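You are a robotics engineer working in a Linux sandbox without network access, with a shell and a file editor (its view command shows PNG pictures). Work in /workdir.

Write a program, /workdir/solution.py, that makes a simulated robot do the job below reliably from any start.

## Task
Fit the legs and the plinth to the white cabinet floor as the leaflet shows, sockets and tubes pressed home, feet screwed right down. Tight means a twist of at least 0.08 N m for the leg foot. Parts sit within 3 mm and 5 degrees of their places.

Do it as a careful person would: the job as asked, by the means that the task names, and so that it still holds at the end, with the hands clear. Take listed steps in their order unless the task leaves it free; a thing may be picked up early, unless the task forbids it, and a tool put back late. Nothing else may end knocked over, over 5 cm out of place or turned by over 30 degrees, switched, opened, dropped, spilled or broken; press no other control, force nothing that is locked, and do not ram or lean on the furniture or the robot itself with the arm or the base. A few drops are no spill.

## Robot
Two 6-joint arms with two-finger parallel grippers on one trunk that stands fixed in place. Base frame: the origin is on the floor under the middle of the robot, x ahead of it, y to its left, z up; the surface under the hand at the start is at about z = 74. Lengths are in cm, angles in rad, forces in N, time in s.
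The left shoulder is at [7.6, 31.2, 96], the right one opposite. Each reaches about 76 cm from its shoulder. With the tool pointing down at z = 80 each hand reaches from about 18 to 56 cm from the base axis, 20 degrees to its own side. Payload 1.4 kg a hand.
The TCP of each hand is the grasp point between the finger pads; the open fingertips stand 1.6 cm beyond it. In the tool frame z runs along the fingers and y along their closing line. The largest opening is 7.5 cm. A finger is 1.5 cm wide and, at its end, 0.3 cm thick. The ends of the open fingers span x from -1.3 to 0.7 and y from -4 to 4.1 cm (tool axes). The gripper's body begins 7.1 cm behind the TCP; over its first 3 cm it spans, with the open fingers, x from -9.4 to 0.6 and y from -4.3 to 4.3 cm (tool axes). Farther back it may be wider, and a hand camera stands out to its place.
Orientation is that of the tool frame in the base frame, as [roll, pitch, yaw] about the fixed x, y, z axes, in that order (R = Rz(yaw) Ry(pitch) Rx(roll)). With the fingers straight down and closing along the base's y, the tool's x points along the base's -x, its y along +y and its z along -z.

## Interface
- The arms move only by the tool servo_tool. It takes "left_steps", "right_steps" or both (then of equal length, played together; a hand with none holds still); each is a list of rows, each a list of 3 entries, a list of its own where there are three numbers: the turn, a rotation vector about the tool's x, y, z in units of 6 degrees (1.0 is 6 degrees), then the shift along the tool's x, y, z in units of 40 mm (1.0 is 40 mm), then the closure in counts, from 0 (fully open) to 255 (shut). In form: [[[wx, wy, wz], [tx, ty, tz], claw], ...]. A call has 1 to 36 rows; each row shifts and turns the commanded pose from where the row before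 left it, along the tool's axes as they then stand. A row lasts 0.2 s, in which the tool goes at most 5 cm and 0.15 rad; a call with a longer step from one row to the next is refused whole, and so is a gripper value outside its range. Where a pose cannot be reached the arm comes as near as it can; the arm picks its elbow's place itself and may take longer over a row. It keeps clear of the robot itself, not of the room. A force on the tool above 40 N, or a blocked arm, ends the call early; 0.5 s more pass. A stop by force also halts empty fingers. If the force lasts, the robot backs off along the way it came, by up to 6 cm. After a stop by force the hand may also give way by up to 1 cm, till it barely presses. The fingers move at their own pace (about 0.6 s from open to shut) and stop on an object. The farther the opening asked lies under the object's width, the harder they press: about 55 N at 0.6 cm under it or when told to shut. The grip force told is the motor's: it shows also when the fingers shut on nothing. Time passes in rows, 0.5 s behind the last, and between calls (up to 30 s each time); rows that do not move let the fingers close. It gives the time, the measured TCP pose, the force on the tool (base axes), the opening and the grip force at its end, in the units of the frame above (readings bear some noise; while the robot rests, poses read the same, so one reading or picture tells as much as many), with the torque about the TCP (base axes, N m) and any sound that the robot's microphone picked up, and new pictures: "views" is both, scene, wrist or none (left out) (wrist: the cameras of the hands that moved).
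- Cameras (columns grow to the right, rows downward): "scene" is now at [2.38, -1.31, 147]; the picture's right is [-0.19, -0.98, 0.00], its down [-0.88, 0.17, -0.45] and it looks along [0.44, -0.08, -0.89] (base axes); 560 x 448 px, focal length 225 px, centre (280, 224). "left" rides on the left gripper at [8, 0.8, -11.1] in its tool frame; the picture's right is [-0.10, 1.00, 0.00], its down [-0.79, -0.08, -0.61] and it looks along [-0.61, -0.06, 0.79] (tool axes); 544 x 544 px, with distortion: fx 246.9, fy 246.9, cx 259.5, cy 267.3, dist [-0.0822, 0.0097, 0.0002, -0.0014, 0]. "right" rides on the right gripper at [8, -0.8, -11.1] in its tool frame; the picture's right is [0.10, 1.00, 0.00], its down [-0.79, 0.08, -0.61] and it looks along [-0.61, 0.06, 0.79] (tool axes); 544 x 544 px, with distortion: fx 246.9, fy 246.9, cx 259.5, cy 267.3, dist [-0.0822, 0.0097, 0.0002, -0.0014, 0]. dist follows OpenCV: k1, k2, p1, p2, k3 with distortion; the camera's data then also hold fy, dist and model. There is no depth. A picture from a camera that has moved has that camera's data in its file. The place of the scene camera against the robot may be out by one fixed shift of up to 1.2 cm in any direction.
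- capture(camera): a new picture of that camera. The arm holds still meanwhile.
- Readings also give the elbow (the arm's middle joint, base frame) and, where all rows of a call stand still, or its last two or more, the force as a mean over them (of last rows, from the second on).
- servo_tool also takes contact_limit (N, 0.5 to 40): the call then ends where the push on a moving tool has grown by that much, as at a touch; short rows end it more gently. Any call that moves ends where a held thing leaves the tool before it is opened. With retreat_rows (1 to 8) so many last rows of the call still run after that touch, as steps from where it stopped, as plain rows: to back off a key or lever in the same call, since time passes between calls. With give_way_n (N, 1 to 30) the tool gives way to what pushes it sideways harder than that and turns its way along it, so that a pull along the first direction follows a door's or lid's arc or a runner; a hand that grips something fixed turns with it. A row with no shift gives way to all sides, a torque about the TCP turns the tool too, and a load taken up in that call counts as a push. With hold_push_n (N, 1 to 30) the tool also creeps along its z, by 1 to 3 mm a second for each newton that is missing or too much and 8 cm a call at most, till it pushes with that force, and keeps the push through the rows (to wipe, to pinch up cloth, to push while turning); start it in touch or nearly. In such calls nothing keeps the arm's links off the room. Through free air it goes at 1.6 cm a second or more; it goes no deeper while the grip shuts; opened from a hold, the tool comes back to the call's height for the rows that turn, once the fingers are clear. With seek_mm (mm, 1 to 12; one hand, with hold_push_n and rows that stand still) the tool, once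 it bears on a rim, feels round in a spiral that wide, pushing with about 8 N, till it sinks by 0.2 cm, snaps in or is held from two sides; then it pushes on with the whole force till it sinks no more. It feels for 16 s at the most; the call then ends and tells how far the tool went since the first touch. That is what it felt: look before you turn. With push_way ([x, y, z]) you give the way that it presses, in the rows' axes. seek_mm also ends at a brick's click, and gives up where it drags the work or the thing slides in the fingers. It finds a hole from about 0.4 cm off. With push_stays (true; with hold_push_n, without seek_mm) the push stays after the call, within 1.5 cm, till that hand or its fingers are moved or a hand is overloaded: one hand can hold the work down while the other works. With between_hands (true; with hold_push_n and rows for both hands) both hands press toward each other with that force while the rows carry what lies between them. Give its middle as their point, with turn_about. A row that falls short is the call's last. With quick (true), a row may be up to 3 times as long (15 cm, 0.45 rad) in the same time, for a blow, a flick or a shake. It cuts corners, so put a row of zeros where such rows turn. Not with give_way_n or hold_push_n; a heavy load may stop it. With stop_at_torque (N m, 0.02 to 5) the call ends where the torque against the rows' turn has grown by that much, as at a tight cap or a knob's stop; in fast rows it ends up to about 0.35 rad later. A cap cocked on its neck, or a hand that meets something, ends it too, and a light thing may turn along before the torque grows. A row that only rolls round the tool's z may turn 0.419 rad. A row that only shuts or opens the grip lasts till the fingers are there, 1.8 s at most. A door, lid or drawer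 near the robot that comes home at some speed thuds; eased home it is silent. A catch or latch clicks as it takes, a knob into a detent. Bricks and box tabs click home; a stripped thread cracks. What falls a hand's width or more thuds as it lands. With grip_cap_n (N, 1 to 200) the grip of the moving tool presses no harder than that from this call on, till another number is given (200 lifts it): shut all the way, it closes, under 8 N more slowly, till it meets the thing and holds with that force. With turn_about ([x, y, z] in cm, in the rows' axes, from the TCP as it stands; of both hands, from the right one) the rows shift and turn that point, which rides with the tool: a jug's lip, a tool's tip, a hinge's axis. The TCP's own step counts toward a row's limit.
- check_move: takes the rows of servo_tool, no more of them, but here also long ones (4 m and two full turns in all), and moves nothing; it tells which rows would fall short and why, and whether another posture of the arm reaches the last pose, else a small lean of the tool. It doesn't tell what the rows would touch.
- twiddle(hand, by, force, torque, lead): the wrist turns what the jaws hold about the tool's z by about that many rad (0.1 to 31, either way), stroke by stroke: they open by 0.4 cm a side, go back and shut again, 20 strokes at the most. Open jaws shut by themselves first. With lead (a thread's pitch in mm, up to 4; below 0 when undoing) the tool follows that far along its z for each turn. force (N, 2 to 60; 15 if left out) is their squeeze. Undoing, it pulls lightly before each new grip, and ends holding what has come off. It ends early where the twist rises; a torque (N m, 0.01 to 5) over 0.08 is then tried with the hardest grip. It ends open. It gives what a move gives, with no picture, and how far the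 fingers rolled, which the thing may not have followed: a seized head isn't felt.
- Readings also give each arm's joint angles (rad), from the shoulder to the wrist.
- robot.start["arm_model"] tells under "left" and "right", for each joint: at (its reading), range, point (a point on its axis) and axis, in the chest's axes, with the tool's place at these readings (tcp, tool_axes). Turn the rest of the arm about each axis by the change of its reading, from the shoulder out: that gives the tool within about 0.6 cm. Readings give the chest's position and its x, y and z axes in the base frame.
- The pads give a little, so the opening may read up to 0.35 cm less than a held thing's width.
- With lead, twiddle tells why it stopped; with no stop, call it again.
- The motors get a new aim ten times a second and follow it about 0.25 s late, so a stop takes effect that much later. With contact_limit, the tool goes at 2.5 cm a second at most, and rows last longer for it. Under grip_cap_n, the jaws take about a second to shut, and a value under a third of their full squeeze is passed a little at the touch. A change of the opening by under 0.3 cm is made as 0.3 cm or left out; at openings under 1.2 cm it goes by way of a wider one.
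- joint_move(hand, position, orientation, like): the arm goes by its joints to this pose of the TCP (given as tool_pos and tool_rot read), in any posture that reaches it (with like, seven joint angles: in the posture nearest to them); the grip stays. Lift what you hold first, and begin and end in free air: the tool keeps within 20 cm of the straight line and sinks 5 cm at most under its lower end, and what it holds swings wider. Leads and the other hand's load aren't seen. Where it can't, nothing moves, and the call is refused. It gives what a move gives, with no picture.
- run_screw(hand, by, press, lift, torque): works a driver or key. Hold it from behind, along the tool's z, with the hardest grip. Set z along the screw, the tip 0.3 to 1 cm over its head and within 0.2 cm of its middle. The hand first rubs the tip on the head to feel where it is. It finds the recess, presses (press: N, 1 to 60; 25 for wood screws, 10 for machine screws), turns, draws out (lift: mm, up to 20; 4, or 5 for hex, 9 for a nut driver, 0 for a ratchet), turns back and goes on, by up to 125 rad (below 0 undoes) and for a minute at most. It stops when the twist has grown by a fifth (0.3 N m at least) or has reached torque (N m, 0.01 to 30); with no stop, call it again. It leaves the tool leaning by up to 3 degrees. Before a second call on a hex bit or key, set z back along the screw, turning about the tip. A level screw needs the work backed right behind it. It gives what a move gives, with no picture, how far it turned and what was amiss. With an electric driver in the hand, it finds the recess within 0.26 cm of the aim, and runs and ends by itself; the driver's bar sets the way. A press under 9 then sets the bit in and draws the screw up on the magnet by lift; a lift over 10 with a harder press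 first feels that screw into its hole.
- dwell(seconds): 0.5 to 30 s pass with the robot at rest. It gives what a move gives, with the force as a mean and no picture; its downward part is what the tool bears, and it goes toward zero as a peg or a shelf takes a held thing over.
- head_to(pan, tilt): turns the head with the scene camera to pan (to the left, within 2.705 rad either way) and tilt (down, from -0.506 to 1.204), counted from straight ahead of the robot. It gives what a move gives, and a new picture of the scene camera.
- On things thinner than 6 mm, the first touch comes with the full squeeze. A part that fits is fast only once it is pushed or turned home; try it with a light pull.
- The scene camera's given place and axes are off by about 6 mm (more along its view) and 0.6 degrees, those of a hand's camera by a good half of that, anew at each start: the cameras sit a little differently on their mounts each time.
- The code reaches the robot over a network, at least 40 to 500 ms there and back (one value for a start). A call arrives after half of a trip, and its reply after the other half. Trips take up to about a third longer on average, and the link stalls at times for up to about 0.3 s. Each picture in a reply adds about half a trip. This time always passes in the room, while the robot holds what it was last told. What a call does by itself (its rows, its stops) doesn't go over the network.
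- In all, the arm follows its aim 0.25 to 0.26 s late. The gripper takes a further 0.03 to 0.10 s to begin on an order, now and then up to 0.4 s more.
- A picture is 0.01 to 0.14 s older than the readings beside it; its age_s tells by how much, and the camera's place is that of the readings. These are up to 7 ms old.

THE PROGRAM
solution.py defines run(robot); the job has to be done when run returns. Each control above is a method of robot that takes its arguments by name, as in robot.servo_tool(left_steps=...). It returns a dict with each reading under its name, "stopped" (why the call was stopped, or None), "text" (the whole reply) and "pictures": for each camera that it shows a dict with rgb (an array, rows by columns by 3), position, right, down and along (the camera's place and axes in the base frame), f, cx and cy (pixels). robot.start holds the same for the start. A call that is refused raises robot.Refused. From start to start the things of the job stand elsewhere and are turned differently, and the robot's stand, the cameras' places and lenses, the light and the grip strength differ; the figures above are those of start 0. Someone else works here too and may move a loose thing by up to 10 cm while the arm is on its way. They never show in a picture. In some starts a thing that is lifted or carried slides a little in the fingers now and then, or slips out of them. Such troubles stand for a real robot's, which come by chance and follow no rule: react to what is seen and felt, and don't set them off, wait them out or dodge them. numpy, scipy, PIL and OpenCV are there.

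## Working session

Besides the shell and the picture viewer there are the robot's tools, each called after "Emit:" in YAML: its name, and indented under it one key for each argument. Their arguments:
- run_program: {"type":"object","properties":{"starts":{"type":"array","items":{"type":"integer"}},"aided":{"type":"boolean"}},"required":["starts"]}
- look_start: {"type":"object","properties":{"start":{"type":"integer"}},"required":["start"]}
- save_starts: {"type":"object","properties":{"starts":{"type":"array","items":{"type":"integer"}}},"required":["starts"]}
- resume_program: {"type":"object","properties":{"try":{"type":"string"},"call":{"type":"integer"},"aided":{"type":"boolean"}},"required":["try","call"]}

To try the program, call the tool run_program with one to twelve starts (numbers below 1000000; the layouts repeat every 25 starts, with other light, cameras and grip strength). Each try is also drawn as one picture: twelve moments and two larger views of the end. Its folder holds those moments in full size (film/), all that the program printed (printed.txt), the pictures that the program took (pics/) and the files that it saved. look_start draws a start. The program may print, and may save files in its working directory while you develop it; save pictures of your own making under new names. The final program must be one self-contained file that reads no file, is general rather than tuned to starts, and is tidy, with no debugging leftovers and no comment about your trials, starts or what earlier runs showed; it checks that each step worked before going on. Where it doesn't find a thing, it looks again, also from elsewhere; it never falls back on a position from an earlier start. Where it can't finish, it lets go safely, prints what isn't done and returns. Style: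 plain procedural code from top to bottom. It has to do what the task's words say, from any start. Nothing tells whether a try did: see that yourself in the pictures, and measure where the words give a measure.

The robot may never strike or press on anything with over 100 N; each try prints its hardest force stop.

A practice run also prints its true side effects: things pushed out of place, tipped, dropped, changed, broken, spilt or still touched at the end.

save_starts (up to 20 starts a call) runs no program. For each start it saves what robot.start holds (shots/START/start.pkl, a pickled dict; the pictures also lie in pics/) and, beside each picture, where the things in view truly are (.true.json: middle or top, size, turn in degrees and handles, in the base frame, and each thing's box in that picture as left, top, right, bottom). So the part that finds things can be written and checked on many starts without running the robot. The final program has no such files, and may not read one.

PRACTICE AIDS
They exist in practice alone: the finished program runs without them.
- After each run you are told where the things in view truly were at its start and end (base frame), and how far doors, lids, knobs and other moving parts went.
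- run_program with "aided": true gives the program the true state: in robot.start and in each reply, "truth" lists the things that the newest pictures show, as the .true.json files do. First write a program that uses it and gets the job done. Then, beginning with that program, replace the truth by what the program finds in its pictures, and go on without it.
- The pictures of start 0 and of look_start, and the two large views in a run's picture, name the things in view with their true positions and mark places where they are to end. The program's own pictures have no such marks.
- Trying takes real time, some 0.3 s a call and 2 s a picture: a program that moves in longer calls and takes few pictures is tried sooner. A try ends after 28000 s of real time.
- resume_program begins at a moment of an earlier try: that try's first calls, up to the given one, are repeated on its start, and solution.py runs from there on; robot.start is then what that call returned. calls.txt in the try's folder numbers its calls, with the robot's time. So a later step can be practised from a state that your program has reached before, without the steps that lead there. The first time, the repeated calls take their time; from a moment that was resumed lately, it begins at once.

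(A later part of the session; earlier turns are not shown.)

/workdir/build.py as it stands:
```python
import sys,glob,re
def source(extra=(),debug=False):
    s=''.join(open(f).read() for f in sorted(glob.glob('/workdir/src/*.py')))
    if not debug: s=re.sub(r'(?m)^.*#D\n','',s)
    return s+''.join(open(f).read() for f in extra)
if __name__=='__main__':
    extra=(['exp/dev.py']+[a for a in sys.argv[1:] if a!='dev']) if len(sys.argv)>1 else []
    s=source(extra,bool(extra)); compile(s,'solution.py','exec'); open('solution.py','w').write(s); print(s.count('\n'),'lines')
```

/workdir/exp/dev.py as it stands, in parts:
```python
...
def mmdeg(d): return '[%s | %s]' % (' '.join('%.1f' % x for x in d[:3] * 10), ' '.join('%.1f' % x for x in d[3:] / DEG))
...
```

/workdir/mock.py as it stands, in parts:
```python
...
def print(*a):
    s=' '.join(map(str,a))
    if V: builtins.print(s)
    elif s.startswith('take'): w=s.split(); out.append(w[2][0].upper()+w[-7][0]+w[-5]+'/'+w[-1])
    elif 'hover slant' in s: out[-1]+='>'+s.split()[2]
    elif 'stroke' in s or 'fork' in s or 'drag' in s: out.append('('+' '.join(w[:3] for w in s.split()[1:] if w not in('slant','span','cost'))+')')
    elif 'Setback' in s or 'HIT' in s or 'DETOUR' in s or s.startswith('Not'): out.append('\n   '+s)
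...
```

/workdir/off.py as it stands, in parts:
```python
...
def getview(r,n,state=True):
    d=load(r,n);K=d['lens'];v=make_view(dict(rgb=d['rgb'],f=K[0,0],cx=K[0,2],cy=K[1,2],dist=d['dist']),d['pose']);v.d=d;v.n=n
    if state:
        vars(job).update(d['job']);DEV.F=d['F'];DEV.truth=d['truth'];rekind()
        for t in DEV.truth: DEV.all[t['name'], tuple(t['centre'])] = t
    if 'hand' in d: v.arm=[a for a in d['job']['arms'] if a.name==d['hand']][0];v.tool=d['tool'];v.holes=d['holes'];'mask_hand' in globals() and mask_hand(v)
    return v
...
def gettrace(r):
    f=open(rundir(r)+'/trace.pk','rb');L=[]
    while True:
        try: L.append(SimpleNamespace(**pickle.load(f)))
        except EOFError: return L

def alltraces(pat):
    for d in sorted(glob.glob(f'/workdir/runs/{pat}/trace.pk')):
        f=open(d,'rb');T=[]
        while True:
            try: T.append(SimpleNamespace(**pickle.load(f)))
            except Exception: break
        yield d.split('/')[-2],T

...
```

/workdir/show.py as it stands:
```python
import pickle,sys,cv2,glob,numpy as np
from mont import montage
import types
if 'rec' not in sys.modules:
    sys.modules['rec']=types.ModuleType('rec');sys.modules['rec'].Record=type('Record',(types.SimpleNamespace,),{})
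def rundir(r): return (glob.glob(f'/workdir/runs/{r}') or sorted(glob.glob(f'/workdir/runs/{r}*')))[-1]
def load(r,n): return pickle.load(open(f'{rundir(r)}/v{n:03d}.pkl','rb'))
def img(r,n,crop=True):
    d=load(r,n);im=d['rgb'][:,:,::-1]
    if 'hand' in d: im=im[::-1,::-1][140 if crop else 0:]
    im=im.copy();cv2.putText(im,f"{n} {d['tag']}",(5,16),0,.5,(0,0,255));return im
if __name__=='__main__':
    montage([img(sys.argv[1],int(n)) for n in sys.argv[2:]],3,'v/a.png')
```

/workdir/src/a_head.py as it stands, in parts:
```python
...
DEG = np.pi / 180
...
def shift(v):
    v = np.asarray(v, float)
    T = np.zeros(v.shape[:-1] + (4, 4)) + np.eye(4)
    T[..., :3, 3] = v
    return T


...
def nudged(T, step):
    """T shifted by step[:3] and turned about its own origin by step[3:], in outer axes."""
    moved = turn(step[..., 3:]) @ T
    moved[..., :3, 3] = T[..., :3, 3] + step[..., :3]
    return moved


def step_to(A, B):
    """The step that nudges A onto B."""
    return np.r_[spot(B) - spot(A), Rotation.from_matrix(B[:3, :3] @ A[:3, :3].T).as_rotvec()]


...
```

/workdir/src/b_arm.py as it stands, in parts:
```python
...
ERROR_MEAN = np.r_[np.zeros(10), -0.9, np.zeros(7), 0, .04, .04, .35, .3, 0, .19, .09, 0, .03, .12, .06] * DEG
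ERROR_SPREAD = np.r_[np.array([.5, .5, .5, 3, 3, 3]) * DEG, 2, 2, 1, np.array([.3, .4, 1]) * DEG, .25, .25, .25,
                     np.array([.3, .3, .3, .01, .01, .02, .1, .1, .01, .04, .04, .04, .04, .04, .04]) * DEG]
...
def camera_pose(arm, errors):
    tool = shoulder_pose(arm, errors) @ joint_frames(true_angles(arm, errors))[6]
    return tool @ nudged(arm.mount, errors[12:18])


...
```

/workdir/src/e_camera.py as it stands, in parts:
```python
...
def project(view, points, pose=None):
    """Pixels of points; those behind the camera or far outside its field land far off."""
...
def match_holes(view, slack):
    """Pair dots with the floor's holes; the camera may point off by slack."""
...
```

View /workdir/v/a.png

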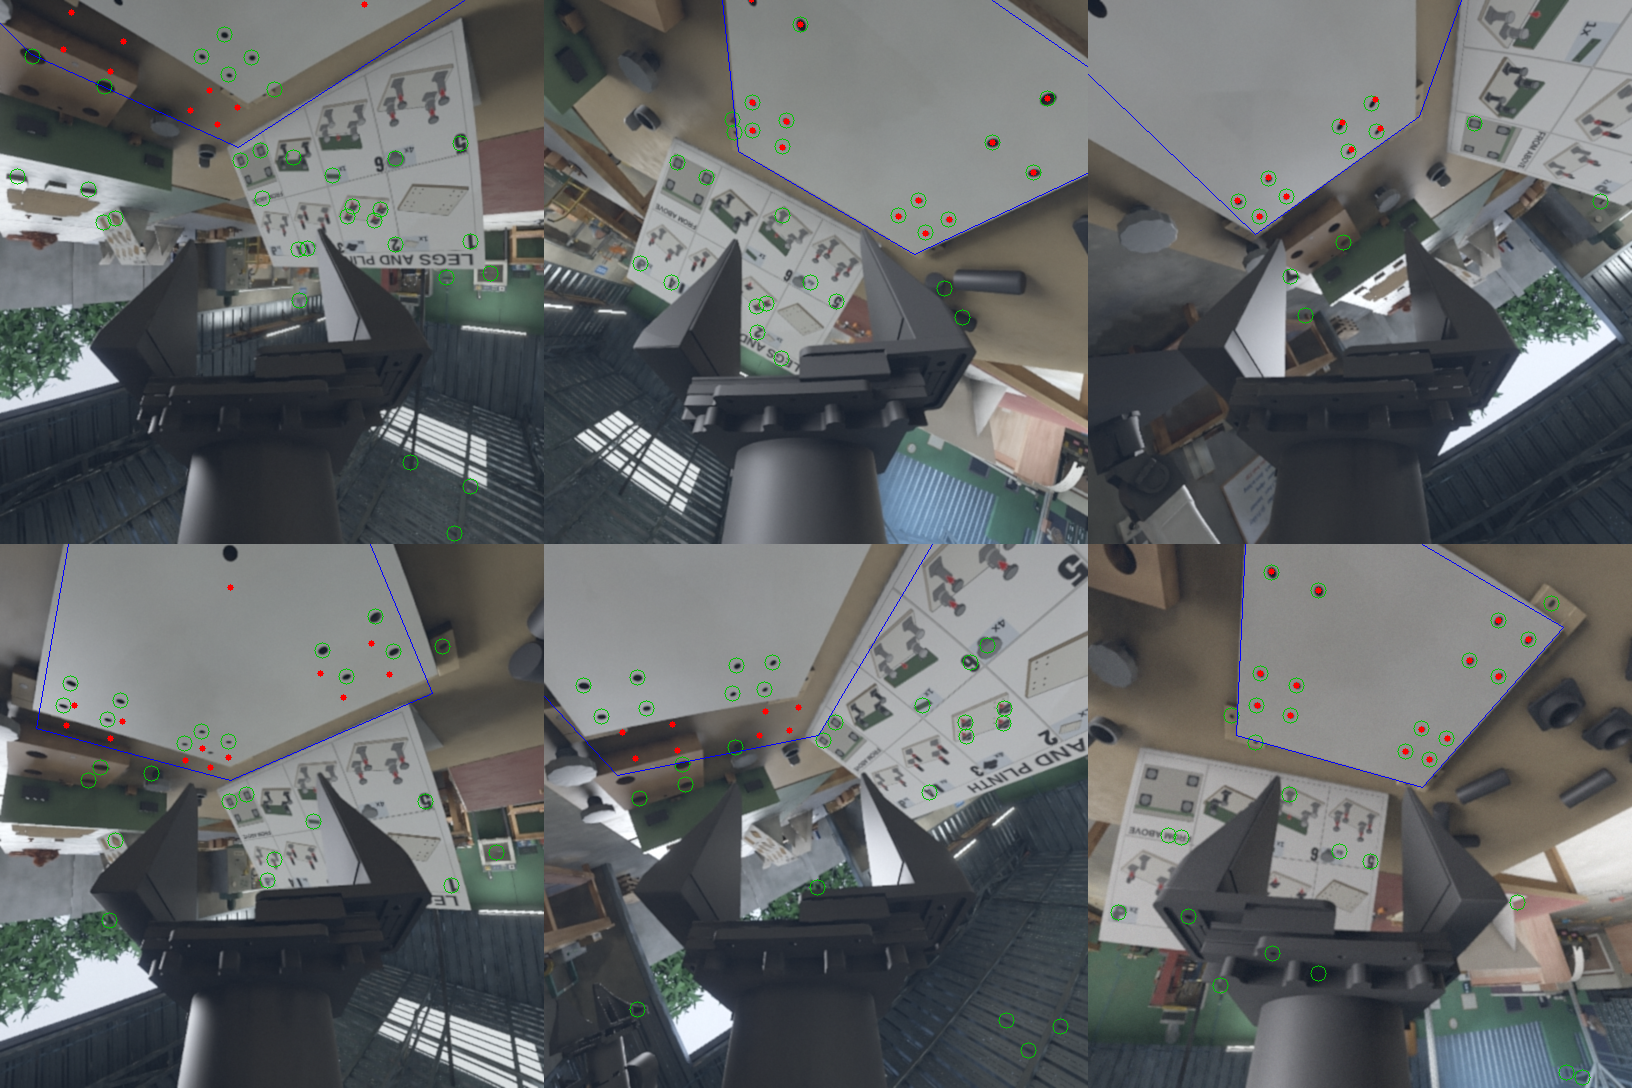

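```bash
cd /workdir && cat src/b_arm.py; cat > /tmp/q.py <<'EOF'
exec(open('off.py').read())
T=gettrace('027_start7')
for t in T[:26]:
    print(t.call,round(t.t,1),t.hand,len(t.commands),t.commands[-1].round(2),t.motor.round(2),t.by[-2:], [l for l in t.text.split('\n') if 'stop' in l or 'reach' in l][:1])
EOF
python3 /tmp/q.py | cut -c1-250
```

```text
# ---------------------------------------------------------------- the arm's model

LINKS = np.array([[2, 0, 0], [0, 0, 26.4], [24.5, 0, 6], [7.4, 0, 0], [0, 0, 0], [16.63, 0, -4.4]])
AXES = np.array([Z, Y, Y, Y, Z, X])
FLANGE = turn(Y, 90 * DEG)
DOWN = turn(Y, 180 * DEG)
LOWEST = np.array([-2.0, -1.5, -1.24, -1.52, -1.5, -2.04])
HIGHEST = np.array([2.0, 2.04, 1.46, 1.52, 1.5, 2.04])
STIFFNESS = np.array([80, 80, 80, 10, 10, 10])                 # N m / rad
FRICTION = np.array([6, 8, 8, 18, 17, 14]) * 1e-3              # lag of a moving joint, rad
LOAD_FRICTION = np.array([2, 2, 2, 8, 8, 8]) * 1e-3            # and its growth, rad / N m
DAMPING = np.array([0.05, 0.05, 0.05, 0.15, 0.12, 0.1])        # s
RUN_UP = np.array([15, 12, 12, 25, 25, 25]) * 1e-3             # travel that takes up a joint's play, rad
MOST_LEAD = 0.33                                               # of a command over its joint, rad
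STRETCHED = -0.85                                              # the elbow, beyond which the arm is clumsy
MASSES = np.array([0, 1.47, 0.98, 0.47, 0.4, 0.7])
ROW_TIME = 0.2

# What is learnt anew in each job: joint zeros, pose of the shoulder, pose of the camera on
# its mount, and the flex (per N m) and backlash of the joints.
ERROR_MEAN = np.r_[np.zeros(10), -0.9, np.zeros(7), 0, .04, .04, .35, .3, 0, .19, .09, 0, .03, .12, .06] * DEG
ERROR_SPREAD = np.r_[np.array([.5, .5, .5, 3, 3, 3]) * DEG, 2, 2, 1, np.array([.3, .4, 1]) * DEG, .25, .25, .25,
                     np.array([.3, .3, .3, .01, .01, .02, .1, .1, .01, .04, .04, .04, .04, .04, .04]) * DEG]
ERROR_DRIFT = np.r_[np.zeros(6), 0.02, 0.02, 0.005, np.zeros(21)]


def joint_frames(q):
    """The frames of the six joints and of the tool, from the shoulder."""
    frames, T = [], np.eye(4)
    turns = turn(AXES, q)
    for j in range(6):
        frames.append(T @ turns[..., j, :, :])
        T = frames[-1] @ shift(LINKS[j])
    return np.stack(frames + [T @ FLANGE], -3)


def joint_angles(T):
    """Joint angles for tool poses given from the shoulder; nan where out of reach."""
    wrist = spot(T, [-4.4, 0, -16.63])
    swing = np.arctan2(wrist[..., 1], wrist[..., 0])
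    M = turn(Z, -swing) @ T @ FLANGE.T
    pitch = np.arctan2(-M[..., 2, 0], M[..., 0, 0])
    out = norm(wrist[..., :2], axis=-1) - 2 - 7.4 * np.cos(pitch)
    up = wrist[..., 2] + 7.4 * np.sin(pitch)
    upper, fore = norm(LINKS[1]), norm(LINKS[2])
    cosine = (out ** 2 + up ** 2 - upper ** 2 - fore ** 2) / (2 * upper * fore)
    bend = np.arccos(np.where(abs(cosine) <= 1, cosine, np.nan))
    shoulder = np.arctan2(out, up) - np.arctan2(fore * np.sin(bend), upper + fore * np.cos(bend))
    elbow = bend - np.arctan2(LINKS[2, 0], LINKS[2, 2])
    return np.stack([swing, shoulder, elbow, pitch - shoulder - elbow,
                     np.arcsin(np.clip(M[..., 1, 0], -1, 1)),
                     np.arctan2(-M[..., 1, 2], M[..., 1, 1])], -1)


def joint_rates(q, point=(0, 0, 0)):
    """How a point of the tool shifts, and the tool turns, with each joint (6 x 6)."""
    frames = joint_frames(q)
    axes = np.einsum("jab,jb->ja", frames[:6, :3, :3], AXES)
    return np.c_[np.cross(axes, spot(frames[6], point) - spot(frames[:6])), axes].T


def weight_torque(q):
    frames = joint_frames(q)
    origins = spot(frames)
    middles = (origins[:6] + origins[1:]) / 2
    middles[4:] = origins[4] + np.outer([2, 8], frames[6, :3, 2])
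    axes = np.einsum("jab,jb->ja", frames[:6, :3, :3], AXES)
    levers = np.array([MASSES[j:] @ (middles[j:] - origins[j]) for j in range(6)])
    return np.sum(np.cross(levers, -0.0981 * Z) * axes, 1)


def shoulder_pose(arm, errors=None):
    return nudged(arm.shoulder, (arm.errors if errors is None else errors)[6:12])


def tool_pose(arm, q=None):
    return shoulder_pose(arm) @ joint_frames(arm.q if q is None else q)[..., 6, :, :]


def posture(arm, T, margin=0.05):
    """The arm's true joint angles for tool poses; nan where it can't take them."""
    q = joint_angles(inv(shoulder_pose(arm)) @ T)
    motor = q - arm.errors[:6]
    within = np.all((motor > LOWEST + margin) & (motor < HIGHEST - margin), -1)
    return np.where(within[..., None], q, np.nan)


def true_angles(arm, errors):
    torque = weight_torque(arm.motor) - arm.effort
    drag = 0.35 * arm.way + 0.65 * np.tanh((arm.command - arm.motor) / 0.005)
    return arm.motor + errors[:6] + errors[18:24] * torque - errors[24:] * drag


def camera_pose(arm, errors):
    tool = shoulder_pose(arm, errors) @ joint_frames(true_angles(arm, errors))[6]
    return tool @ nudged(arm.mount, errors[12:18])


def read_pose(reply, hand):
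    T = shift(reply[hand + "_tool_pos"])
    T[:3, :3] = Rotation.from_euler("xyz", reply[hand + "_tool_rot"]).as_matrix()
    return T


def given_camera(picture):
    return frame(picture["right"], picture["down"], picture["along"], picture["position"])


def read_arm(arm, reply):
    """Take over a reply's readings; the tool's pose is told more finely than the joints."""
    a = reply[arm.name + "_joint angles"]
    motor = np.array([-arm.side * a[0], a[1], a[3] - np.pi / 2, a[4],
                      arm.side * (a[5] - np.pi / 2), -arm.side * a[6]])
    weights = np.array([100, 100, 100, 2000, 2000, 2000])
    miss = step_to(joint_frames(motor)[6], inv(arm.root) @ read_pose(reply, arm.name)) * weights
    rates = joint_rates(motor) * weights[:, None]
    motor += np.linalg.solve(rates.T @ rates + 1e6 * np.eye(6), rates.T @ miss)
    if arm.motor is not None:
        arm.way = np.clip(arm.way + (motor - arm.motor) / 0.0025, -1, 1)
    arm.motor = motor
    arm.q = true_angles(arm, arm.errors)
    arm.opening = reply[arm.name + "_gripper_width"]
    arm.reply = reply


def make_arm(name, side):
    start = job.robot.start
    arm = Record(
        name=name, side=side, root=shift([6, 30 * side, 96]), shoulder=shift([6, 30 * side, 96]),
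        mount=inv(read_pose(start, name)) @ given_camera(start["pictures"][name]),
        errors=ERROR_MEAN.copy(), doubt=np.diag(ERROR_SPREAD ** 2), lag=np.zeros((2, 6)),
        motor=None, command=0, way=np.zeros(6), effort=np.zeros(6), thrust=0, claw=0,
        load=None, grip=None, width=0, shunned=[])
    read_arm(arm, start)
    arm.command = arm.motor.copy()
    arm.q = true_angles(arm, arm.errors)
    return arm


1 3.0 left 12 [ 1.16  0.17 -0.22  1.32  0.02 -0.02] [ 1.16  0.2  -0.2   1.3   0.01  0.  ] ['follow', 'follow_together'] []
2 6.0 right 12 [-1.16  0.22 -0.22  1.27 -0.    0.02] [-1.16  0.2  -0.2   1.3  -0.01  0.  ] ['follow', 'follow_together'] []
7 16.0 left 33 [-0.71  1.1  -1.15  0.86 -0.03 -0.02] [-0.71  1.12 -1.29  0.93 -0.03 -0.01] ['follow', 'follow_together'] []
8 19.3 left 13 [-0.79  1.02 -0.86  0.7   0.28 -1.08] [-0.79  1.   -0.83  0.72  0.26 -1.06] ['follow', 'follow_together'] []
9 24.6 left 23 [-0.74  1.14 -1.02  0.8  -0.28  1.15] [-0.75  1.1  -0.99  0.79 -0.26  1.13] ['follow', 'follow_together'] []
10 28.2 left 14 [-0.67  0.94 -0.68  0.6   0.02  0.06] [-0.68  0.98 -0.69  0.63 -0.    0.08] ['follow', 'follow_together'] []
11 30.7 left 9 [-0.78  1.22 -1.18  0.78  0.04  0.59] [-0.78  1.22 -1.16  0.78  0.02  0.57] ['follow', 'follow_together'] []
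12 32.2 left 4 [-0.76  0.86 -0.81  0.74  0.    0.59] [-0.77  0.85 -0.8   0.69  0.02  0.57] ['follow', 'follow_together'] []
13 39.2 left 32 [ 1.16  0.17 -0.19  1.36  0.06  0.03] [ 1.15  0.2  -0.2   1.33  0.06  0.05] ['follow', 'follow_together'] []
14 44.1 right 22 [ 0.25  0.9  -0.92  1.35  0.02 -0.02] [ 0.25  0.88 -0.92  1.36  0.02 -0.02] ['follow', 'follow_together'] []
15 47.5 right 13 [ 0.35  0.58 -0.19  0.84 -0.28  1.06] [ 0.35  0.61 -0.21  0.86 -0.27  1.05] ['follow', 'follow_together'] []
16 52.6 right 22 [ 0.32  0.57 -0.21  0.84  0.29 -1.09] [ 0.32  0.61 -0.21  0.85  0.28 -1.08] ['follow', 'follow_together'] []
17 56.1 right 14 [ 0.21  0.35  0.34  0.18 -0.01 -0.  ] [ 0.21  0.39  0.33  0.19  0.01 -0.01] ['follow', 'follow_together'] []
18 57.9 right 5 [ 0.22  0.11  0.28  0.5   0.01 -0.01] [ 0.22  0.14  0.31  0.47  0.01 -0.01] ['follow', 'follow_together'] []
19 61.9 right 17 [-1.16  0.21 -0.22  1.36 -0.01 -0.03] [-1.15  0.18 -0.18  1.33 -0.01 -0.02] ['follow', 'follow_together'] []
21 78.1 right 19 [-0.55  0.69 -0.48  1.18 -0.04 -1.08] [-0.56  0.67 -0.46  1.2  -0.03 -1.07] ['follow', 'follow_together'] []
23 81.7 right 10 [-0.43 -0.12  0.52  0.55 -0.12 -1.2 ] [-0.44 -0.1   0.51  0.57 -0.1  -1.2 ] ['follow', 'follow_together'] []
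25 85.8 right 13 [-0.42  0.98 -0.9   1.02 -0.03 -1.05] [-0.43  0.95 -0.87  0.99 -0.04 -1.06] ['follow', 'follow_together'] []
27 88.9 right 8 [-0.27  0.98 -0.9   1.29 -0.   -1.09] [-0.27  0.96 -0.88  1.27 -0.02 -1.08] ['follow', 'follow_together'] []
28 93.6 right 19 [-1.16  0.17 -0.18  1.35  0.02 -0.01] [-1.15  0.2  -0.2   1.33  0.01 -0.02] ['follow', 'follow_together'] []
30 99.2 left 21 [ 0.08  0.67 -0.66  1.28  0.06  0.91] [ 0.09  0.64 -0.62  1.3   0.04  0.89] ['follow', 'follow_together'] []
32 102.9 left 11 [-0.14  0.77 -0.72  1.13  0.09  1.38] [-0.13  0.74 -0.7   1.15  0.07  1.37] ['follow', 'follow_together'] []
34 106.3 left 9 [-0.31  1.02 -0.83  0.83  0.05  1.23] [-0.31  0.99 -0.8   0.84  0.06  1.25] ['follow', 'follow_together'] []
35 142.1 left 26 [ 1.16  0.19 -0.18  1.32  0.03  0.05] [ 1.15  0.23 -0.2   1.3   0.05  0.07] ['follow', 'follow_together'] []
37 146.5 right 15 [-0.68  0.73 -0.11  0.33  0.07  1.3 ] [-0.69  0.7  -0.11  0.34  0.05  1.29] ['follow', 'follow_together'] []
38 150.0 right 14 [-1.16  0.17 -0.22  1.35 -0.01 -0.03] [-1.15  0.19 -0.2   1.34  0.   -0.02] ['follow', 'follow_together'] []
```

```bash
cd /workdir && cat > /tmp/q.py <<'EOF'
exec(open('off.py').read())
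from scipy.optimize import least_squares
obs=[]
for n in [1,2,3,4,5,16]:
    v=getview('027_start7',n);arm=v.arm
    told=camera_pose(arm,ERROR_MEAN)
    best=None
    for ax in np.arange(-15,16,5):
      for h in (-3,0,3):
        v.pose=shift(h*Z)@camera_pose(arm,ERROR_MEAN+np.eye(30)[3]*ax*DEG)
        px,ho=match_holes(v,0.12)
        if len(ho)<4: continue
        r=least_squares(lambda s:np.r_[(project(v,ho,nudged(v.pose,s))-px).ravel(),s*.05],np.zeros(6))
        rms=np.sqrt(np.mean(r.fun**2))
        sc=len(ho)-5*rms
        if best is None or sc>best[0]: best=(sc,len(ho),rms,nudged(v.pose,r.x),px,ho)
    print(n,best[1],round(best[2],2),mmdeg(step_to(told,best[3])),arm.motor.round(2),arm.reply['left_joint angles'])
    obs.append((v,arm,best[4],best[5]))
def res(e):
    E=ERROR_MEAN+e*ERROR_SPREAD
    return np.concatenate([(project(v,ho,camera_pose(arm,E))-px).ravel()/.7 for v,arm,px,ho in obs[:5]]+[e])
r=least_squares(res,np.zeros(30),loss='soft_l1');E=ERROR_MEAN+r.x*ERROR_SPREAD
print(r.x.round(1),E[:6]/DEG,E[6:9],np.sqrt(np.mean(r.fun**2)))
EOF
python3 /tmp/q.py | cut -c1-250
```

```text
1 4 0.04 [-8.0 -10.7 12.5 | -7.3 -2.0 1.9] [-0.71  1.12 -1.29  0.93 -0.03 -0.01] [0.712, 1.121, 0.0, 0.286, 0.927, 1.541, 0.005]
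2 11 0.1 [-13.1 -6.3 -5.8 | -4.5 0.5 2.4] [-0.79  1.   -0.83  0.72  0.26 -1.06] [0.785, 0.998, 0.0, 0.738, 0.721, 1.833, 1.065]
3 8 0.03 [-12.2 0.7 -1.1 | -4.2 0.6 2.6] [-0.75  1.1  -0.99  0.79 -0.26  1.13] [0.754, 1.103, 0.0, 0.586, 0.787, 1.311, -1.134]
4 11 0.07 [-8.2 -10.3 -0.2 | -5.3 -0.7 2.6] [-0.68  0.98 -0.69  0.63 -0.    0.08] [0.675, 0.979, 0.0, 0.88, 0.627, 1.567, -0.077]
5 8 0.04 [-6.6 -11.1 17.0 | -8.9 -3.0 2.3] [-0.78  1.22 -1.16  0.78  0.02  0.57] [0.778, 1.216, 0.0, 0.412, 0.777, 1.595, -0.571]Traceback (most recent call last):
  File "/tmp/q.py", line 17, in <module>
    print(n,best[1],round(best[2],2),mmdeg(step_to(told,best[3])),arm.motor.round(2),arm.reply['left_joint angles'])
            ~~~~^^^
TypeError: 'NoneType' object is not subscriptable
```

```bash
cd /workdir && sed -i 's/\[1,2,3,4,5,16\]/[1,2,3,4,5]/' /tmp/q.py && cat >> /tmp/q.py <<'EOF'
allobs=obs
for idx in ([1,2],[1,3],[2,3],[1,2,3],[0,4],[0,3,4]):
    obs=[allobs[i] for i in idx]
    r=least_squares(res,np.zeros(30));E=ERROR_MEAN+r.x*ERROR_SPREAD
    print(idx,'chi %.0f'%(r.x@r.x),'cost %.0f'%(2*r.cost),E[:6]/DEG,E[6:9], r.x[9:18].round(1))
EOF
python3 /tmp/q.py | cut -c1-250 | tail -7; sed -n 7,11p runs/027_start7/calls.txt | cut -c1-200; ls runs/027_start7/pics | head -20; for f in runs/027_start7/pics/00[2-7]*left.json; do python3 -c "
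import json,sys;d=json.load(open('$f'));print('$f',{k:d[k] for k in d if k in('age_s','position')})"; done
```

```text
[ -0.6 -78.5  89.6  -2.    1.3  -3.8   7.1  -2.6  -9.   -2.2   0.3  -9.9   0.1   7.9   0.   -8.   -3.   -0.4  -0.   -1.6   0.2  -0.8   0.3  -0.   -0.6 -26.7  -4.8 -43.   20.4   0.2] [ -0.28 -39.26  44.8   -6.1    4.01 -11.35] [14.23 -5.21 -8.98] 12.8
[1, 2] chi 29 cost 79 [ 0.39 -0.03 -0.07 -2.29 -3.7  -2.61] [-2.29 -0.91 -0.95] [-0.1 -0.   1.6  1.2  3.2 -0.2 -1.4 -1.7 -0.9]
[1, 3] chi 110 cost 142 [ 0.64  0.28  0.18 -3.04 -5.37 -1.69] [-3.43 -2.85 -0.37] [ 1.7 -1.2  2.6 -1.6  6.5 -0.5 -1.6 -2.9 -1.8]
[2, 3] chi 5 cost 6 [-0.03 -0.13 -0.14 -3.3  -0.92 -4.53] [-0.71  0.61 -0.04] [-0.1 -0.2 -0.1  0.2 -0.9 -0.2  0.6 -0.2  0.1]
[1, 2, 3] chi 267 cost 403 [ 0.44 -0.62 -1.23  0.69 -4.55 -2.9 ] [-1.27 -2.56 -3.67] [ 0.7 -3.6  1.8 -0.7  4.1 -6.5 -1.9 -2.6 -1.2]
[0, 4] chi 71 cost 88 [ 0.06 -1.31 -0.89 -2.29 -2.19 -2.76] [-1.29 -1.84  0.52] [-1.5 -1.   0.2  1.5  5.  -0.7 -3.7  0.9 -1.4]
[0, 3, 4] chi 455 cost 604 [ -0.25   0.1    3.12 -12.06   0.87  -3.48] [-4.15  0.96  3.29] [-2.6  3.7 -1.   1.7  7.6  5.7 -2.3  3.6 -2. ]
7 16.0 s servo_tool
8 19.3 s servo_tool
9 24.6 s servo_tool
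10 28.2 s servo_tool
11 30.7 s servo_tool
000_left.json
000_left.png
000_right.json
000_right.png
000_scene.json
000_scene.png
004_scene.json
004_scene.png
006_scene.json
006_scene.png
007_scene.json
007_scene.png
008_left.json
008_left.png
010_left.json
010_left.png
011_left.json
011_left.png
013_left.json
013_left.pngTraceback (most recent call last):
  File "<string>", line 2, in <module>
    import json,sys;d=json.load(open('runs/027_start7/pics/00[2-7]*left.json'));print('runs/027_start7/pics/00[2-7]*left.json',{k:d[k] for k in d if k in('age_s','position')})
                                ~~~~^^^^^^^^^^^^^^^^^^^^^^^^^^^^^^^^^^^^^^^^^^
FileNotFoundError: [Errno 2] No such file or directory: 'runs/027_start7/pics/00[2-7]*left.json'
```

```bash
cd /workdir; for f in $(ls runs/027_start7/pics/*left.json | head -10); do python3 -c "
import json,sys;d=json.load(open('$f'));print('$f',{k:d[k] for k in d if k in('age_s','position')})"; done; cat src/c_motion.py
```

```text
runs/027_start7/pics/000_left.json {'position': [25.33, 51.92, 106.49], 'age_s': 0.028}
runs/027_start7/pics/008_left.json {'position': [44.18, -2.05, 99.41], 'age_s': 0.021}
runs/027_start7/pics/010_left.json {'position': [38.15, -14.22, 95.93], 'age_s': 0.03}
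runs/027_start7/pics/011_left.json {'position': [54.24, -1.62, 95.74], 'age_s': 0.018}
runs/027_start7/pics/013_left.json {'position': [44.08, 1.86, 91.62], 'age_s': 0.017}
runs/027_start7/pics/014_left.json {'position': [48.98, -1.56, 93.45], 'age_s': 0.045}
runs/027_start7/pics/042_left.json {'position': [43.69, 43.85, 108.7], 'age_s': 0.027}
runs/027_start7/pics/045_left.json {'position': [54.83, 36.38, 108.73], 'age_s': 0.016}
runs/027_start7/pics/047_left.json {'position': [60.24, 25.9, 99.51], 'age_s': 0.038}
runs/027_start7/pics/056_left.json {'position': [47.71, 35.74, 91.9], 'age_s': 0.02}
# ---------------------------------------------------------------- driving the joints

def closure(opening):
    return int(np.clip(round(255 * (1 - opening / 7.5)), 0, 255))


def command_rows(last, commands):
    """Turns and shifts of the tool for a run of motor commands, and the command after each; long steps are split up."""
    rows = []
    for command in commands:
        pieces = 1
        while True:
            between = np.linspace(last, command, pieces + 1)
            poses = joint_frames(between)[:, 6]
            steps = inv(poses[:-1]) @ poses[1:]
            turns = Rotation.from_matrix(steps[:, :3, :3]).as_rotvec()
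            if norm(turns, axis=1).max() < 0.145 and norm(spot(steps), axis=1).max() < 4.8:
                break
            pieces += 1
        rows += zip((turns / (6 * DEG)).tolist(), (spot(steps) / 4).tolist(), between[1:])
        last = command
    return rows


def take_up_command(arm):
    """Set the commanded pose, which strays from its reckoning over many rows, to where the tool is."""
    command = np.clip(arm.motor, LOWEST, HIGHEST)
    T = arm.root @ joint_frames(command)[6]
    try:
        reply = job.robot.joint_move(
            hand=arm.name, position=spot(T).tolist(), like=arm.reply[arm.name + "_joint angles"],
            orientation=Rotation.from_matrix(T[:3, :3]).as_euler("xyz").tolist())
    except job.robot.Refused:
        print('    refused')  #D
        return
    arm.command, arm.effort = command, np.zeros(6)
    read_arm(arm, reply)


def harmless(stop, arm, aim):
    """Whether a stop came only from the arm's trailing its aim, or from fingers that were to hold nothing."""
    trailing = "blocked" in stop and "on something" not in stop
    return (trailing or ("left the tool" in stop and not arm.load)) and abs(aim - arm.motor).max() < 0.15


def play(moves, picture=False):
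    """Send each of these arms its run of motor commands; the runs are played together."""
    while any(map(len, moves.values())):
        runs = {arm: command_rows(arm.command, np.clip(commands, LOWEST, HIGHEST)) for arm, commands in moves.items()}
        count = max(map(len, runs.values()))
        for rows in runs.values():
            rows += [([0, 0, 0], [0, 0, 0], rows[-1][2])] * (count - len(rows))
        steps = {arm.name + "_steps": [[w, t, arm.claw] for w, t, _ in rows[:36]] for arm, rows in runs.items()}
        reply = job.robot.servo_tool(**steps, views="wrist" if picture and count <= 36 else "none",
                                     grip_cap_n=job.squeeze)
        job.heard += str(reply.get("heard") or "")
        stop = reply["stopped"]
        done = min([count, 36] + [int(row) for row in re.findall(r"in row (\d+)", stop or "")])
        if stop or "out of reach" in reply["text"]: stop_note(reply, count)  #D
        for arm, rows in runs.items():
            arm.command = rows[done - 1][2]
            read_arm(arm, reply)
            trace(arm, rows[:36])  #D
            if stop:
                arm.command = arm.motor
            if stop or "out of reach" in reply["text"]:
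                take_up_command(arm)
        if stop and not all(harmless(stop, arm, rows[done - 1][2]) for arm, rows in runs.items()):
            raise Setback(f"a move was {stop}")
        moves = {arm: [command for _, _, command in rows[done:]] for arm, rows in runs.items()}


def send(arm, commands, picture=False):
    play({arm: commands}, picture)


def motor_command(arm, q, way, effort):
    """The command that brings the joints to q, moving them this way against their friction."""
    torque = weight_torque(q) - effort
    lag = FRICTION + LOAD_FRICTION * abs(torque) + np.where(way > 0, arm.lag[0], arm.lag[1])
    return q - arm.errors[:6] - arm.errors[18:24] * torque + way * (lag + arm.errors[24:]) + effort / STIFFNESS


def effort_for(arm, q, force, point=(0, 0, 1)):
    """Joint torques that bear the load and press down at a point of the tool, as far as they may."""
    effort = (arm.thrust - force * Z) @ shoulder_pose(arm)[:3, :3] @ joint_rates(q, point)[:3] / 100
    effort /= max(abs(effort / STIFFNESS).max() / MOST_LEAD, 1)
    if arm.load:
        effort += joint_rates(q, spot(arm.grip, arm.load.kind.middle))[2] * arm.load.kind.weight / 100
    return effort


def path_commands(arm, path, rest, press=0):
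    """Motor commands from a run's first posture on, and how far each joint goes at last without turning back."""
    commands, last, run = [], path[0], np.zeros(6)
    for q in list(path[1:]) + [path[-1]] * rest:
        step = (q - last) * (abs(q - last) > 1e-4)
        last, run = q, np.where(step * run < 0, step, run + step)
        arm.effort = effort_for(arm, q, press)
        commands.append(motor_command(arm, q, np.sign(run), arm.effort) + DAMPING * step / ROW_TIME)
    return np.array(commands), run


def follow_together(paths, rest=2, picture=False, press=0):
    """Take each of these arms along its run of postures, one a row: through free air, or pressing down."""
    runs = {arm: path_commands(arm, np.vstack([arm.q, path]), rest, press) for arm, path in paths.items()}
    play({arm: commands for arm, (commands, _) in runs.items()}, picture)
    for arm, (_, run) in runs.items() if rest >= 2 and not press else ():
        short = np.clip((paths[arm][-1] - arm.q) * np.sign(run), -0.01, 0.01)
        telling = (abs(run) > 0.008) | (short > 0)
        arm.lag = np.clip(arm.lag + 0.5 * short * telling * np.array([run > 0, run < 0]), -0.02, 0.02)


def follow(arm, path, **options):
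    follow_together({arm: path}, **options)


def eased(rows):
    """Shares of a way, row by row, that start and end gently."""
    t = np.arange(1, rows + 1) / rows
    return t * t * (3 - 2 * t)


def straight_path(arm, goal, rows):
    start = tool_pose(arm)
    path = posture(arm, nudged(start, np.outer(eased(rows), step_to(start, goal))), 0.0)
    if np.isnan(path[-1]).any():
        raise Setback("a pose is out of reach")
    return path[~np.isnan(path).any(1)]


def upward_path(arm, rise):
    """Up by this much; the fingers slant outward rather than the arm should stretch."""
    start, path = tool_pose(arm), [arm.q]
    slants = np.outer(np.arange(0, 45, 0.5) * DEG, unit(np.cross(spot(start) - spot(arm.shoulder), Z)))
    for lift in eased(int(rise / 1.2) + 2) * rise:
        postures = posture(arm, nudged(shift(lift * Z) @ start, np.c_[0 * slants, slants]), -0.03)
        path += list(postures[postures[:, 2] > min(arm.q[2], STRETCHED) - 0.01][:1])


def land(arm, goal, beyond=0.0, height=1.2):
    """Come down exactly on a tool pose from a height, and aim this far beyond it.

    The hand halts half way, with every joint on its way there, to see how far they lag.
    """
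    q, above = posture(arm, shift(np.outer([0, height], Z)) @ goal, 0)
    if np.isnan(q + above).any():
        raise Setback("a pose is out of reach")
    way = np.where(q < above, -1, 1)
    run_up = way * np.maximum(RUN_UP - abs(q - above), 0)
    approach = q - np.outer([1, 0.85, 0.65, 0.5, 0.45], q - above) - np.outer([1, 0.8, 0.5, 0.33, 0.25], run_up)
    for _ in range(2):
        hop = upward_path(arm, max(goal[2, 3] + 0.85 * height - tool_pose(arm)[2, 3], 0))
        shares = eased(int(norm(spot(tool_pose(arm, hop[-1])) - spot(goal) - 0.85 * height * Z) / 0.8) + 2)
        follow(arm, np.vstack([hop[2:], hop[-1] + np.outer(shares, approach[0] - hop[-1]), approach]))
        if np.all((arm.q - q) * way < 0.15 * RUN_UP):
            break
    heights = np.r_[height / 3, height / 4, np.arange(height / 8, -beyond, -0.3), -beyond]
    path = posture(arm, shift(np.outer(heights, Z)) @ goal, -0.05)
    send(arm, path[~np.isnan(path[:, 0])] + arm.command - arm.q)


def swing_path(start, goal):
    poses = joint_frames(np.linspace(start, goal, 9))[:, 6]
    steps = np.array([step_to(a, b) for a, b in zip(poses, poses[1:])])
    rows = int(8 * max(norm(steps[:, :3], axis=1).max() / 4.0, norm(steps[:, 3:], axis=1).max() / 0.125)) + 3
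    speeds = np.minimum(np.minimum(np.arange(1, rows + 1), np.arange(rows, 0, -1) - 0.3), 3)
    return start + np.outer(np.cumsum(speeds) / speeds.sum(), goal - start)


def set_fingers(arm, opening, rows=2, picture=False):
    arm.claw = closure(opening)
    send(arm, [arm.command] * rows, picture)
```

```bash
cd /workdir && cat > /tmp/q.py <<'EOF'
exec(open('off.py').read())
R=[]
for name,T in alltraces('02[4567]_*'):
    for t in T:
        if t.by[-1]=='follow_together' and len(t.commands)>3 and norm(t.effort)<.8 and abs(t.commands[-1]-t.commands[-2]).max()<1e-6 and 'stopped' not in t.text:
            R.append((t.commands[-1][2],abs(t.commands[-1]-t.motor)[2],t.commands[-1][1], t.commands[-6:,2].min()))
R=np.array(R)
for lo in np.arange(-1.3,0,.1):
    m=(R[:,0]>lo)&(R[:,0]<=lo+.1)
    if m.any(): print('%.1f'%lo,m.sum(),np.percentile(R[m,1],[50,90,99,100]).round(3)*1000)
EOF
python3 /tmp/q.py; sed -n 1,140p src/h_plan.py
```

```text
-1.2 6 [ 21.  79. 125. 130.]
-1.1 14 [20. 35. 45. 47.]
-1.0 14 [10. 22. 39. 42.]
-0.9 23 [14. 30. 41. 43.]
-0.8 15 [17. 26. 35. 36.]
-0.7 13 [18. 30. 33. 34.]
-0.6 17 [12. 21. 31. 33.]
-0.5 8 [15. 23. 23. 23.]
-0.4 11 [ 8. 18. 21. 21.]
-0.3 10 [12. 20. 25. 26.]
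-0.2 8 [ 7. 13. 13. 13.]
-0.1 7 [14. 17. 20. 20.]
# ---------------------------------------------------------------- keeping clear

FINGER_BALLS = np.array([[x, r, z, r] for z, r, back, count in [
    (1.45, 0.15, -0.7, 3), (0.7, 0.22, -1.35, 3), (-0.2, 0.3, -2.1, 4), (-1.3, 0.45, -2.9, 4),
    (-2.6, 0.7, -3.8, 4), (-4.2, 1.0, -5.4, 4), (-5.8, 1.3, -8.2, 5)] for x in np.linspace(back, 0.6 - r, count)])
BODY_BALLS = np.array([[x, y, -7.6, 2.0] for x in np.linspace(-8, -0.8, 4) for y in np.linspace(-3.3, 3.3, 4)]
                      + [[-4.4, 0, z, 3.7] for z in (-11, -14, -17)]
                      + [[8.5, 0.8, -11.8, 2.6], [8.5, -0.8, -11.8, 2.6], [5, 0, -13, 2], [2, 0, -13, 2]])
ARM_BALLS = [(3, [7.4, 0, 4]), (3, [7.4, 0, 7]), (3, [0, 0, 0]), (3, [2, 0, 5]), (2, [17, 0, 6]), (2, [9, 0, 6])]


def gaps_to(things, points, radii):
    """The least distance of each set of balls from each thing, counted up to 4 cm."""
    gaps = np.full((len(things), len(points)), 4.0)
    radii = np.broadcast_to(radii, points.shape[:-1])
    columns = np.moveaxis(points, -1, 0)
    low, high = (np.ascontiguousarray(columns + side * (radii + 4), np.float32) for side in (-1, 1))
    for gap, thing in zip(gaps, things):
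        half = abs(thing.pose[:3, :3]) @ (thing.kind.high - thing.kind.middle)
        least, most = np.float32([middle(thing) - half, middle(thing) + half])[..., None, None]
        near = np.nonzero(np.all((low < most) & (high > least), 0))
        if len(near[0]):
            np.minimum.at(gap, near[0], distance(thing.kind.shape, apply(inv(thing.pose), points[near])) - radii[near])
    return gaps


def all_but(thing):
    return [other for other in job.things if other is not thing] + job.bench


def arm_balls(arm, q, opening, loaded):
    """Middles and radii of balls that stand for the arm in each of these postures."""
    frames = shoulder_pose(arm) @ joint_frames(q)
    balls = np.vstack([FINGER_BALLS, FINGER_BALLS * [1, -1, 1, 1], BODY_BALLS])
    if loaded:
        points = arm.load.kind.edges[::5, :3]
        balls = np.vstack([balls, np.c_[apply(arm.grip, points), np.full(len(points), 0.1)]])
    sliding = np.outer(np.sign(balls[:, 1]) * (np.arange(len(balls)) < 2 * len(FINGER_BALLS)), Y)
    hand = apply(frames[:, 6], balls[:, :3] + np.multiply.outer(opening / 2, sliding))
    links = [spot(frames[:, joint], point)[:, None] for joint, point in ARM_BALLS]
    return np.concatenate([hand] + links, 1), np.r_[balls[:, 3], np.full(len(links), 3.7)]


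def arm_gaps(arm, q, opening, things, loaded=False):
    return gaps_to(things, *arm_balls(arm, q, opening, loaded))


def raised(arm, q, height, back):
    """The posture with the tool lifted to a height and drawn back toward the shoulder, or the nearest such."""
    T = tool_pose(arm, q)
    inward = unit((spot(arm.shoulder) - spot(T)) * [1, 1, 0])
    changes = sorted(product(range(-6, 12, 2), range(0, 50, 7)), key=lambda change: abs(change[0]) + change[1] / 6)
    steps = [np.r_[inward * (back + more) + Z * max(height - T[2, 3], 0), np.cross(Z, inward) * slant * DEG]
             for more, slant in changes]
    postures = np.vstack([posture(arm, nudged(T, np.array(steps))), q])
    return postures[postures[:, 2] >= min(q[2], STRETCHED)][0] if height else q


def detours(arm, goal):
    """Runs of postures to pass on the way to a goal: the plain ones first, then random ones."""
    for height, back in [(0, 0), (10, 0), (14, 0), (18, 0), (22, 0), (14, 6), (22, 8), (28, 4)]:
        yield [raised(arm, q, height, back) for q in (arm.q, goal)]
    for _ in range(80):
        first, last = (raised(arm, q, *job.dice.uniform([6, -8], [28, 12])) for q in (arm.q, goal))
        between = first + (last - first) * job.dice.uniform(size=6)
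        yield [first, raised(arm, between, *job.dice.uniform([14, -15], [32, 10])), last]


def route(arm, goal):
    """Postures, row by row, that take the arm and its load to the goal clear of everything."""
    best = (-0.9, None)
    opening = max(arm.opening, 7.5 * (1 - arm.claw / 255))
    for count, detour in enumerate(detours(arm, goal)):
        stops = [arm.q] + detour + [goal]
        path = np.vstack([arm.q] + [swing_path(a, b) for a, b in zip(stops, stops[1:]) if abs(a - b).max() > 1e-3])
        gaps = arm_gaps(arm, path, opening, job.things + job.bench, bool(arm.load))
        places = spot(tool_pose(arm, path))
        wanted = np.minimum(*(gaps[:, [end]] + 0.2 * norm(places - places[end], axis=1) for end in (0, -1)))
        spare = np.min(gaps - np.minimum(wanted - 0.2, 2.0))
        best = max(best, (spare, path), key=lambda entry: entry[0])
        if best[0] >= (0 if count < 7 else -0.5):
            break
    route_note(arm, goal, detour, best, opening)  #D
    if best[1] is None:
        raise Setback("there is no clear way for the arm")
    return np.vstack([best[1][1:], goal])


def rest_posture(arm):
    return np.array([1.15 * arm.side, 0.2, -0.2, 1.3, 0, 0])


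def parked(arm):
    return abs(arm.q - rest_posture(arm)).max() < 0.15


def park(arm):
    if not parked(arm):
        follow(arm, route(arm, rest_posture(arm)), rest=0)


def travel(arm, goal, **options):
    """Take the tool to a pose, with the other arm out of the way."""
    q = posture(arm, goal, 0.01)
    if np.isnan(q).any():
        raise Setback("a pose is out of reach")
    for other in job.arms:
        if other is not arm:
            park(other)
    take_up_command(arm)
    follow(arm, route(arm, q), **options)


# ---------------------------------------------------------------- choosing grasps

HOVER = 4.0
MOVE_COST = 4.0
TOUCH_COST = 60.0


def joint_strain(arm, T):
    """How near tool poses bring the joints to their ends; infinite where out of reach.

    Postures in which the present step has already gone wrong count as strained, too.
    """
    q = posture(arm, T) - arm.errors[:6]
    cost = 0.7 * np.sum(np.maximum(1 - np.minimum(q - LOWEST, HIGHEST - q) / 0.3, 0) ** 2, -1)
    cost += np.maximum(1 + (STRETCHED - q[..., 2]) / 0.25, 0) ** 2
    cost += sum(1.5 * np.exp(-np.sum((q - failed) ** 2, -1) / 0.2) for failed in arm.shunned)
    return np.nan_to_num(cost, nan=np.inf)


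def strain(arm, T, rise):
    """How awkward tool poses are that are come to from above."""
    return ((lean(T @ DOWN) / (45 * DEG)) ** 2 + (T[..., 2, 1] / 0.2) ** 2
            + joint_strain(arm, T) + joint_strain(arm, shift(rise * Z) @ T))


def crowding(arm, T, opening, things):
    """How near the open hand comes to things at and above these poses; infinite where it runs into one."""
```

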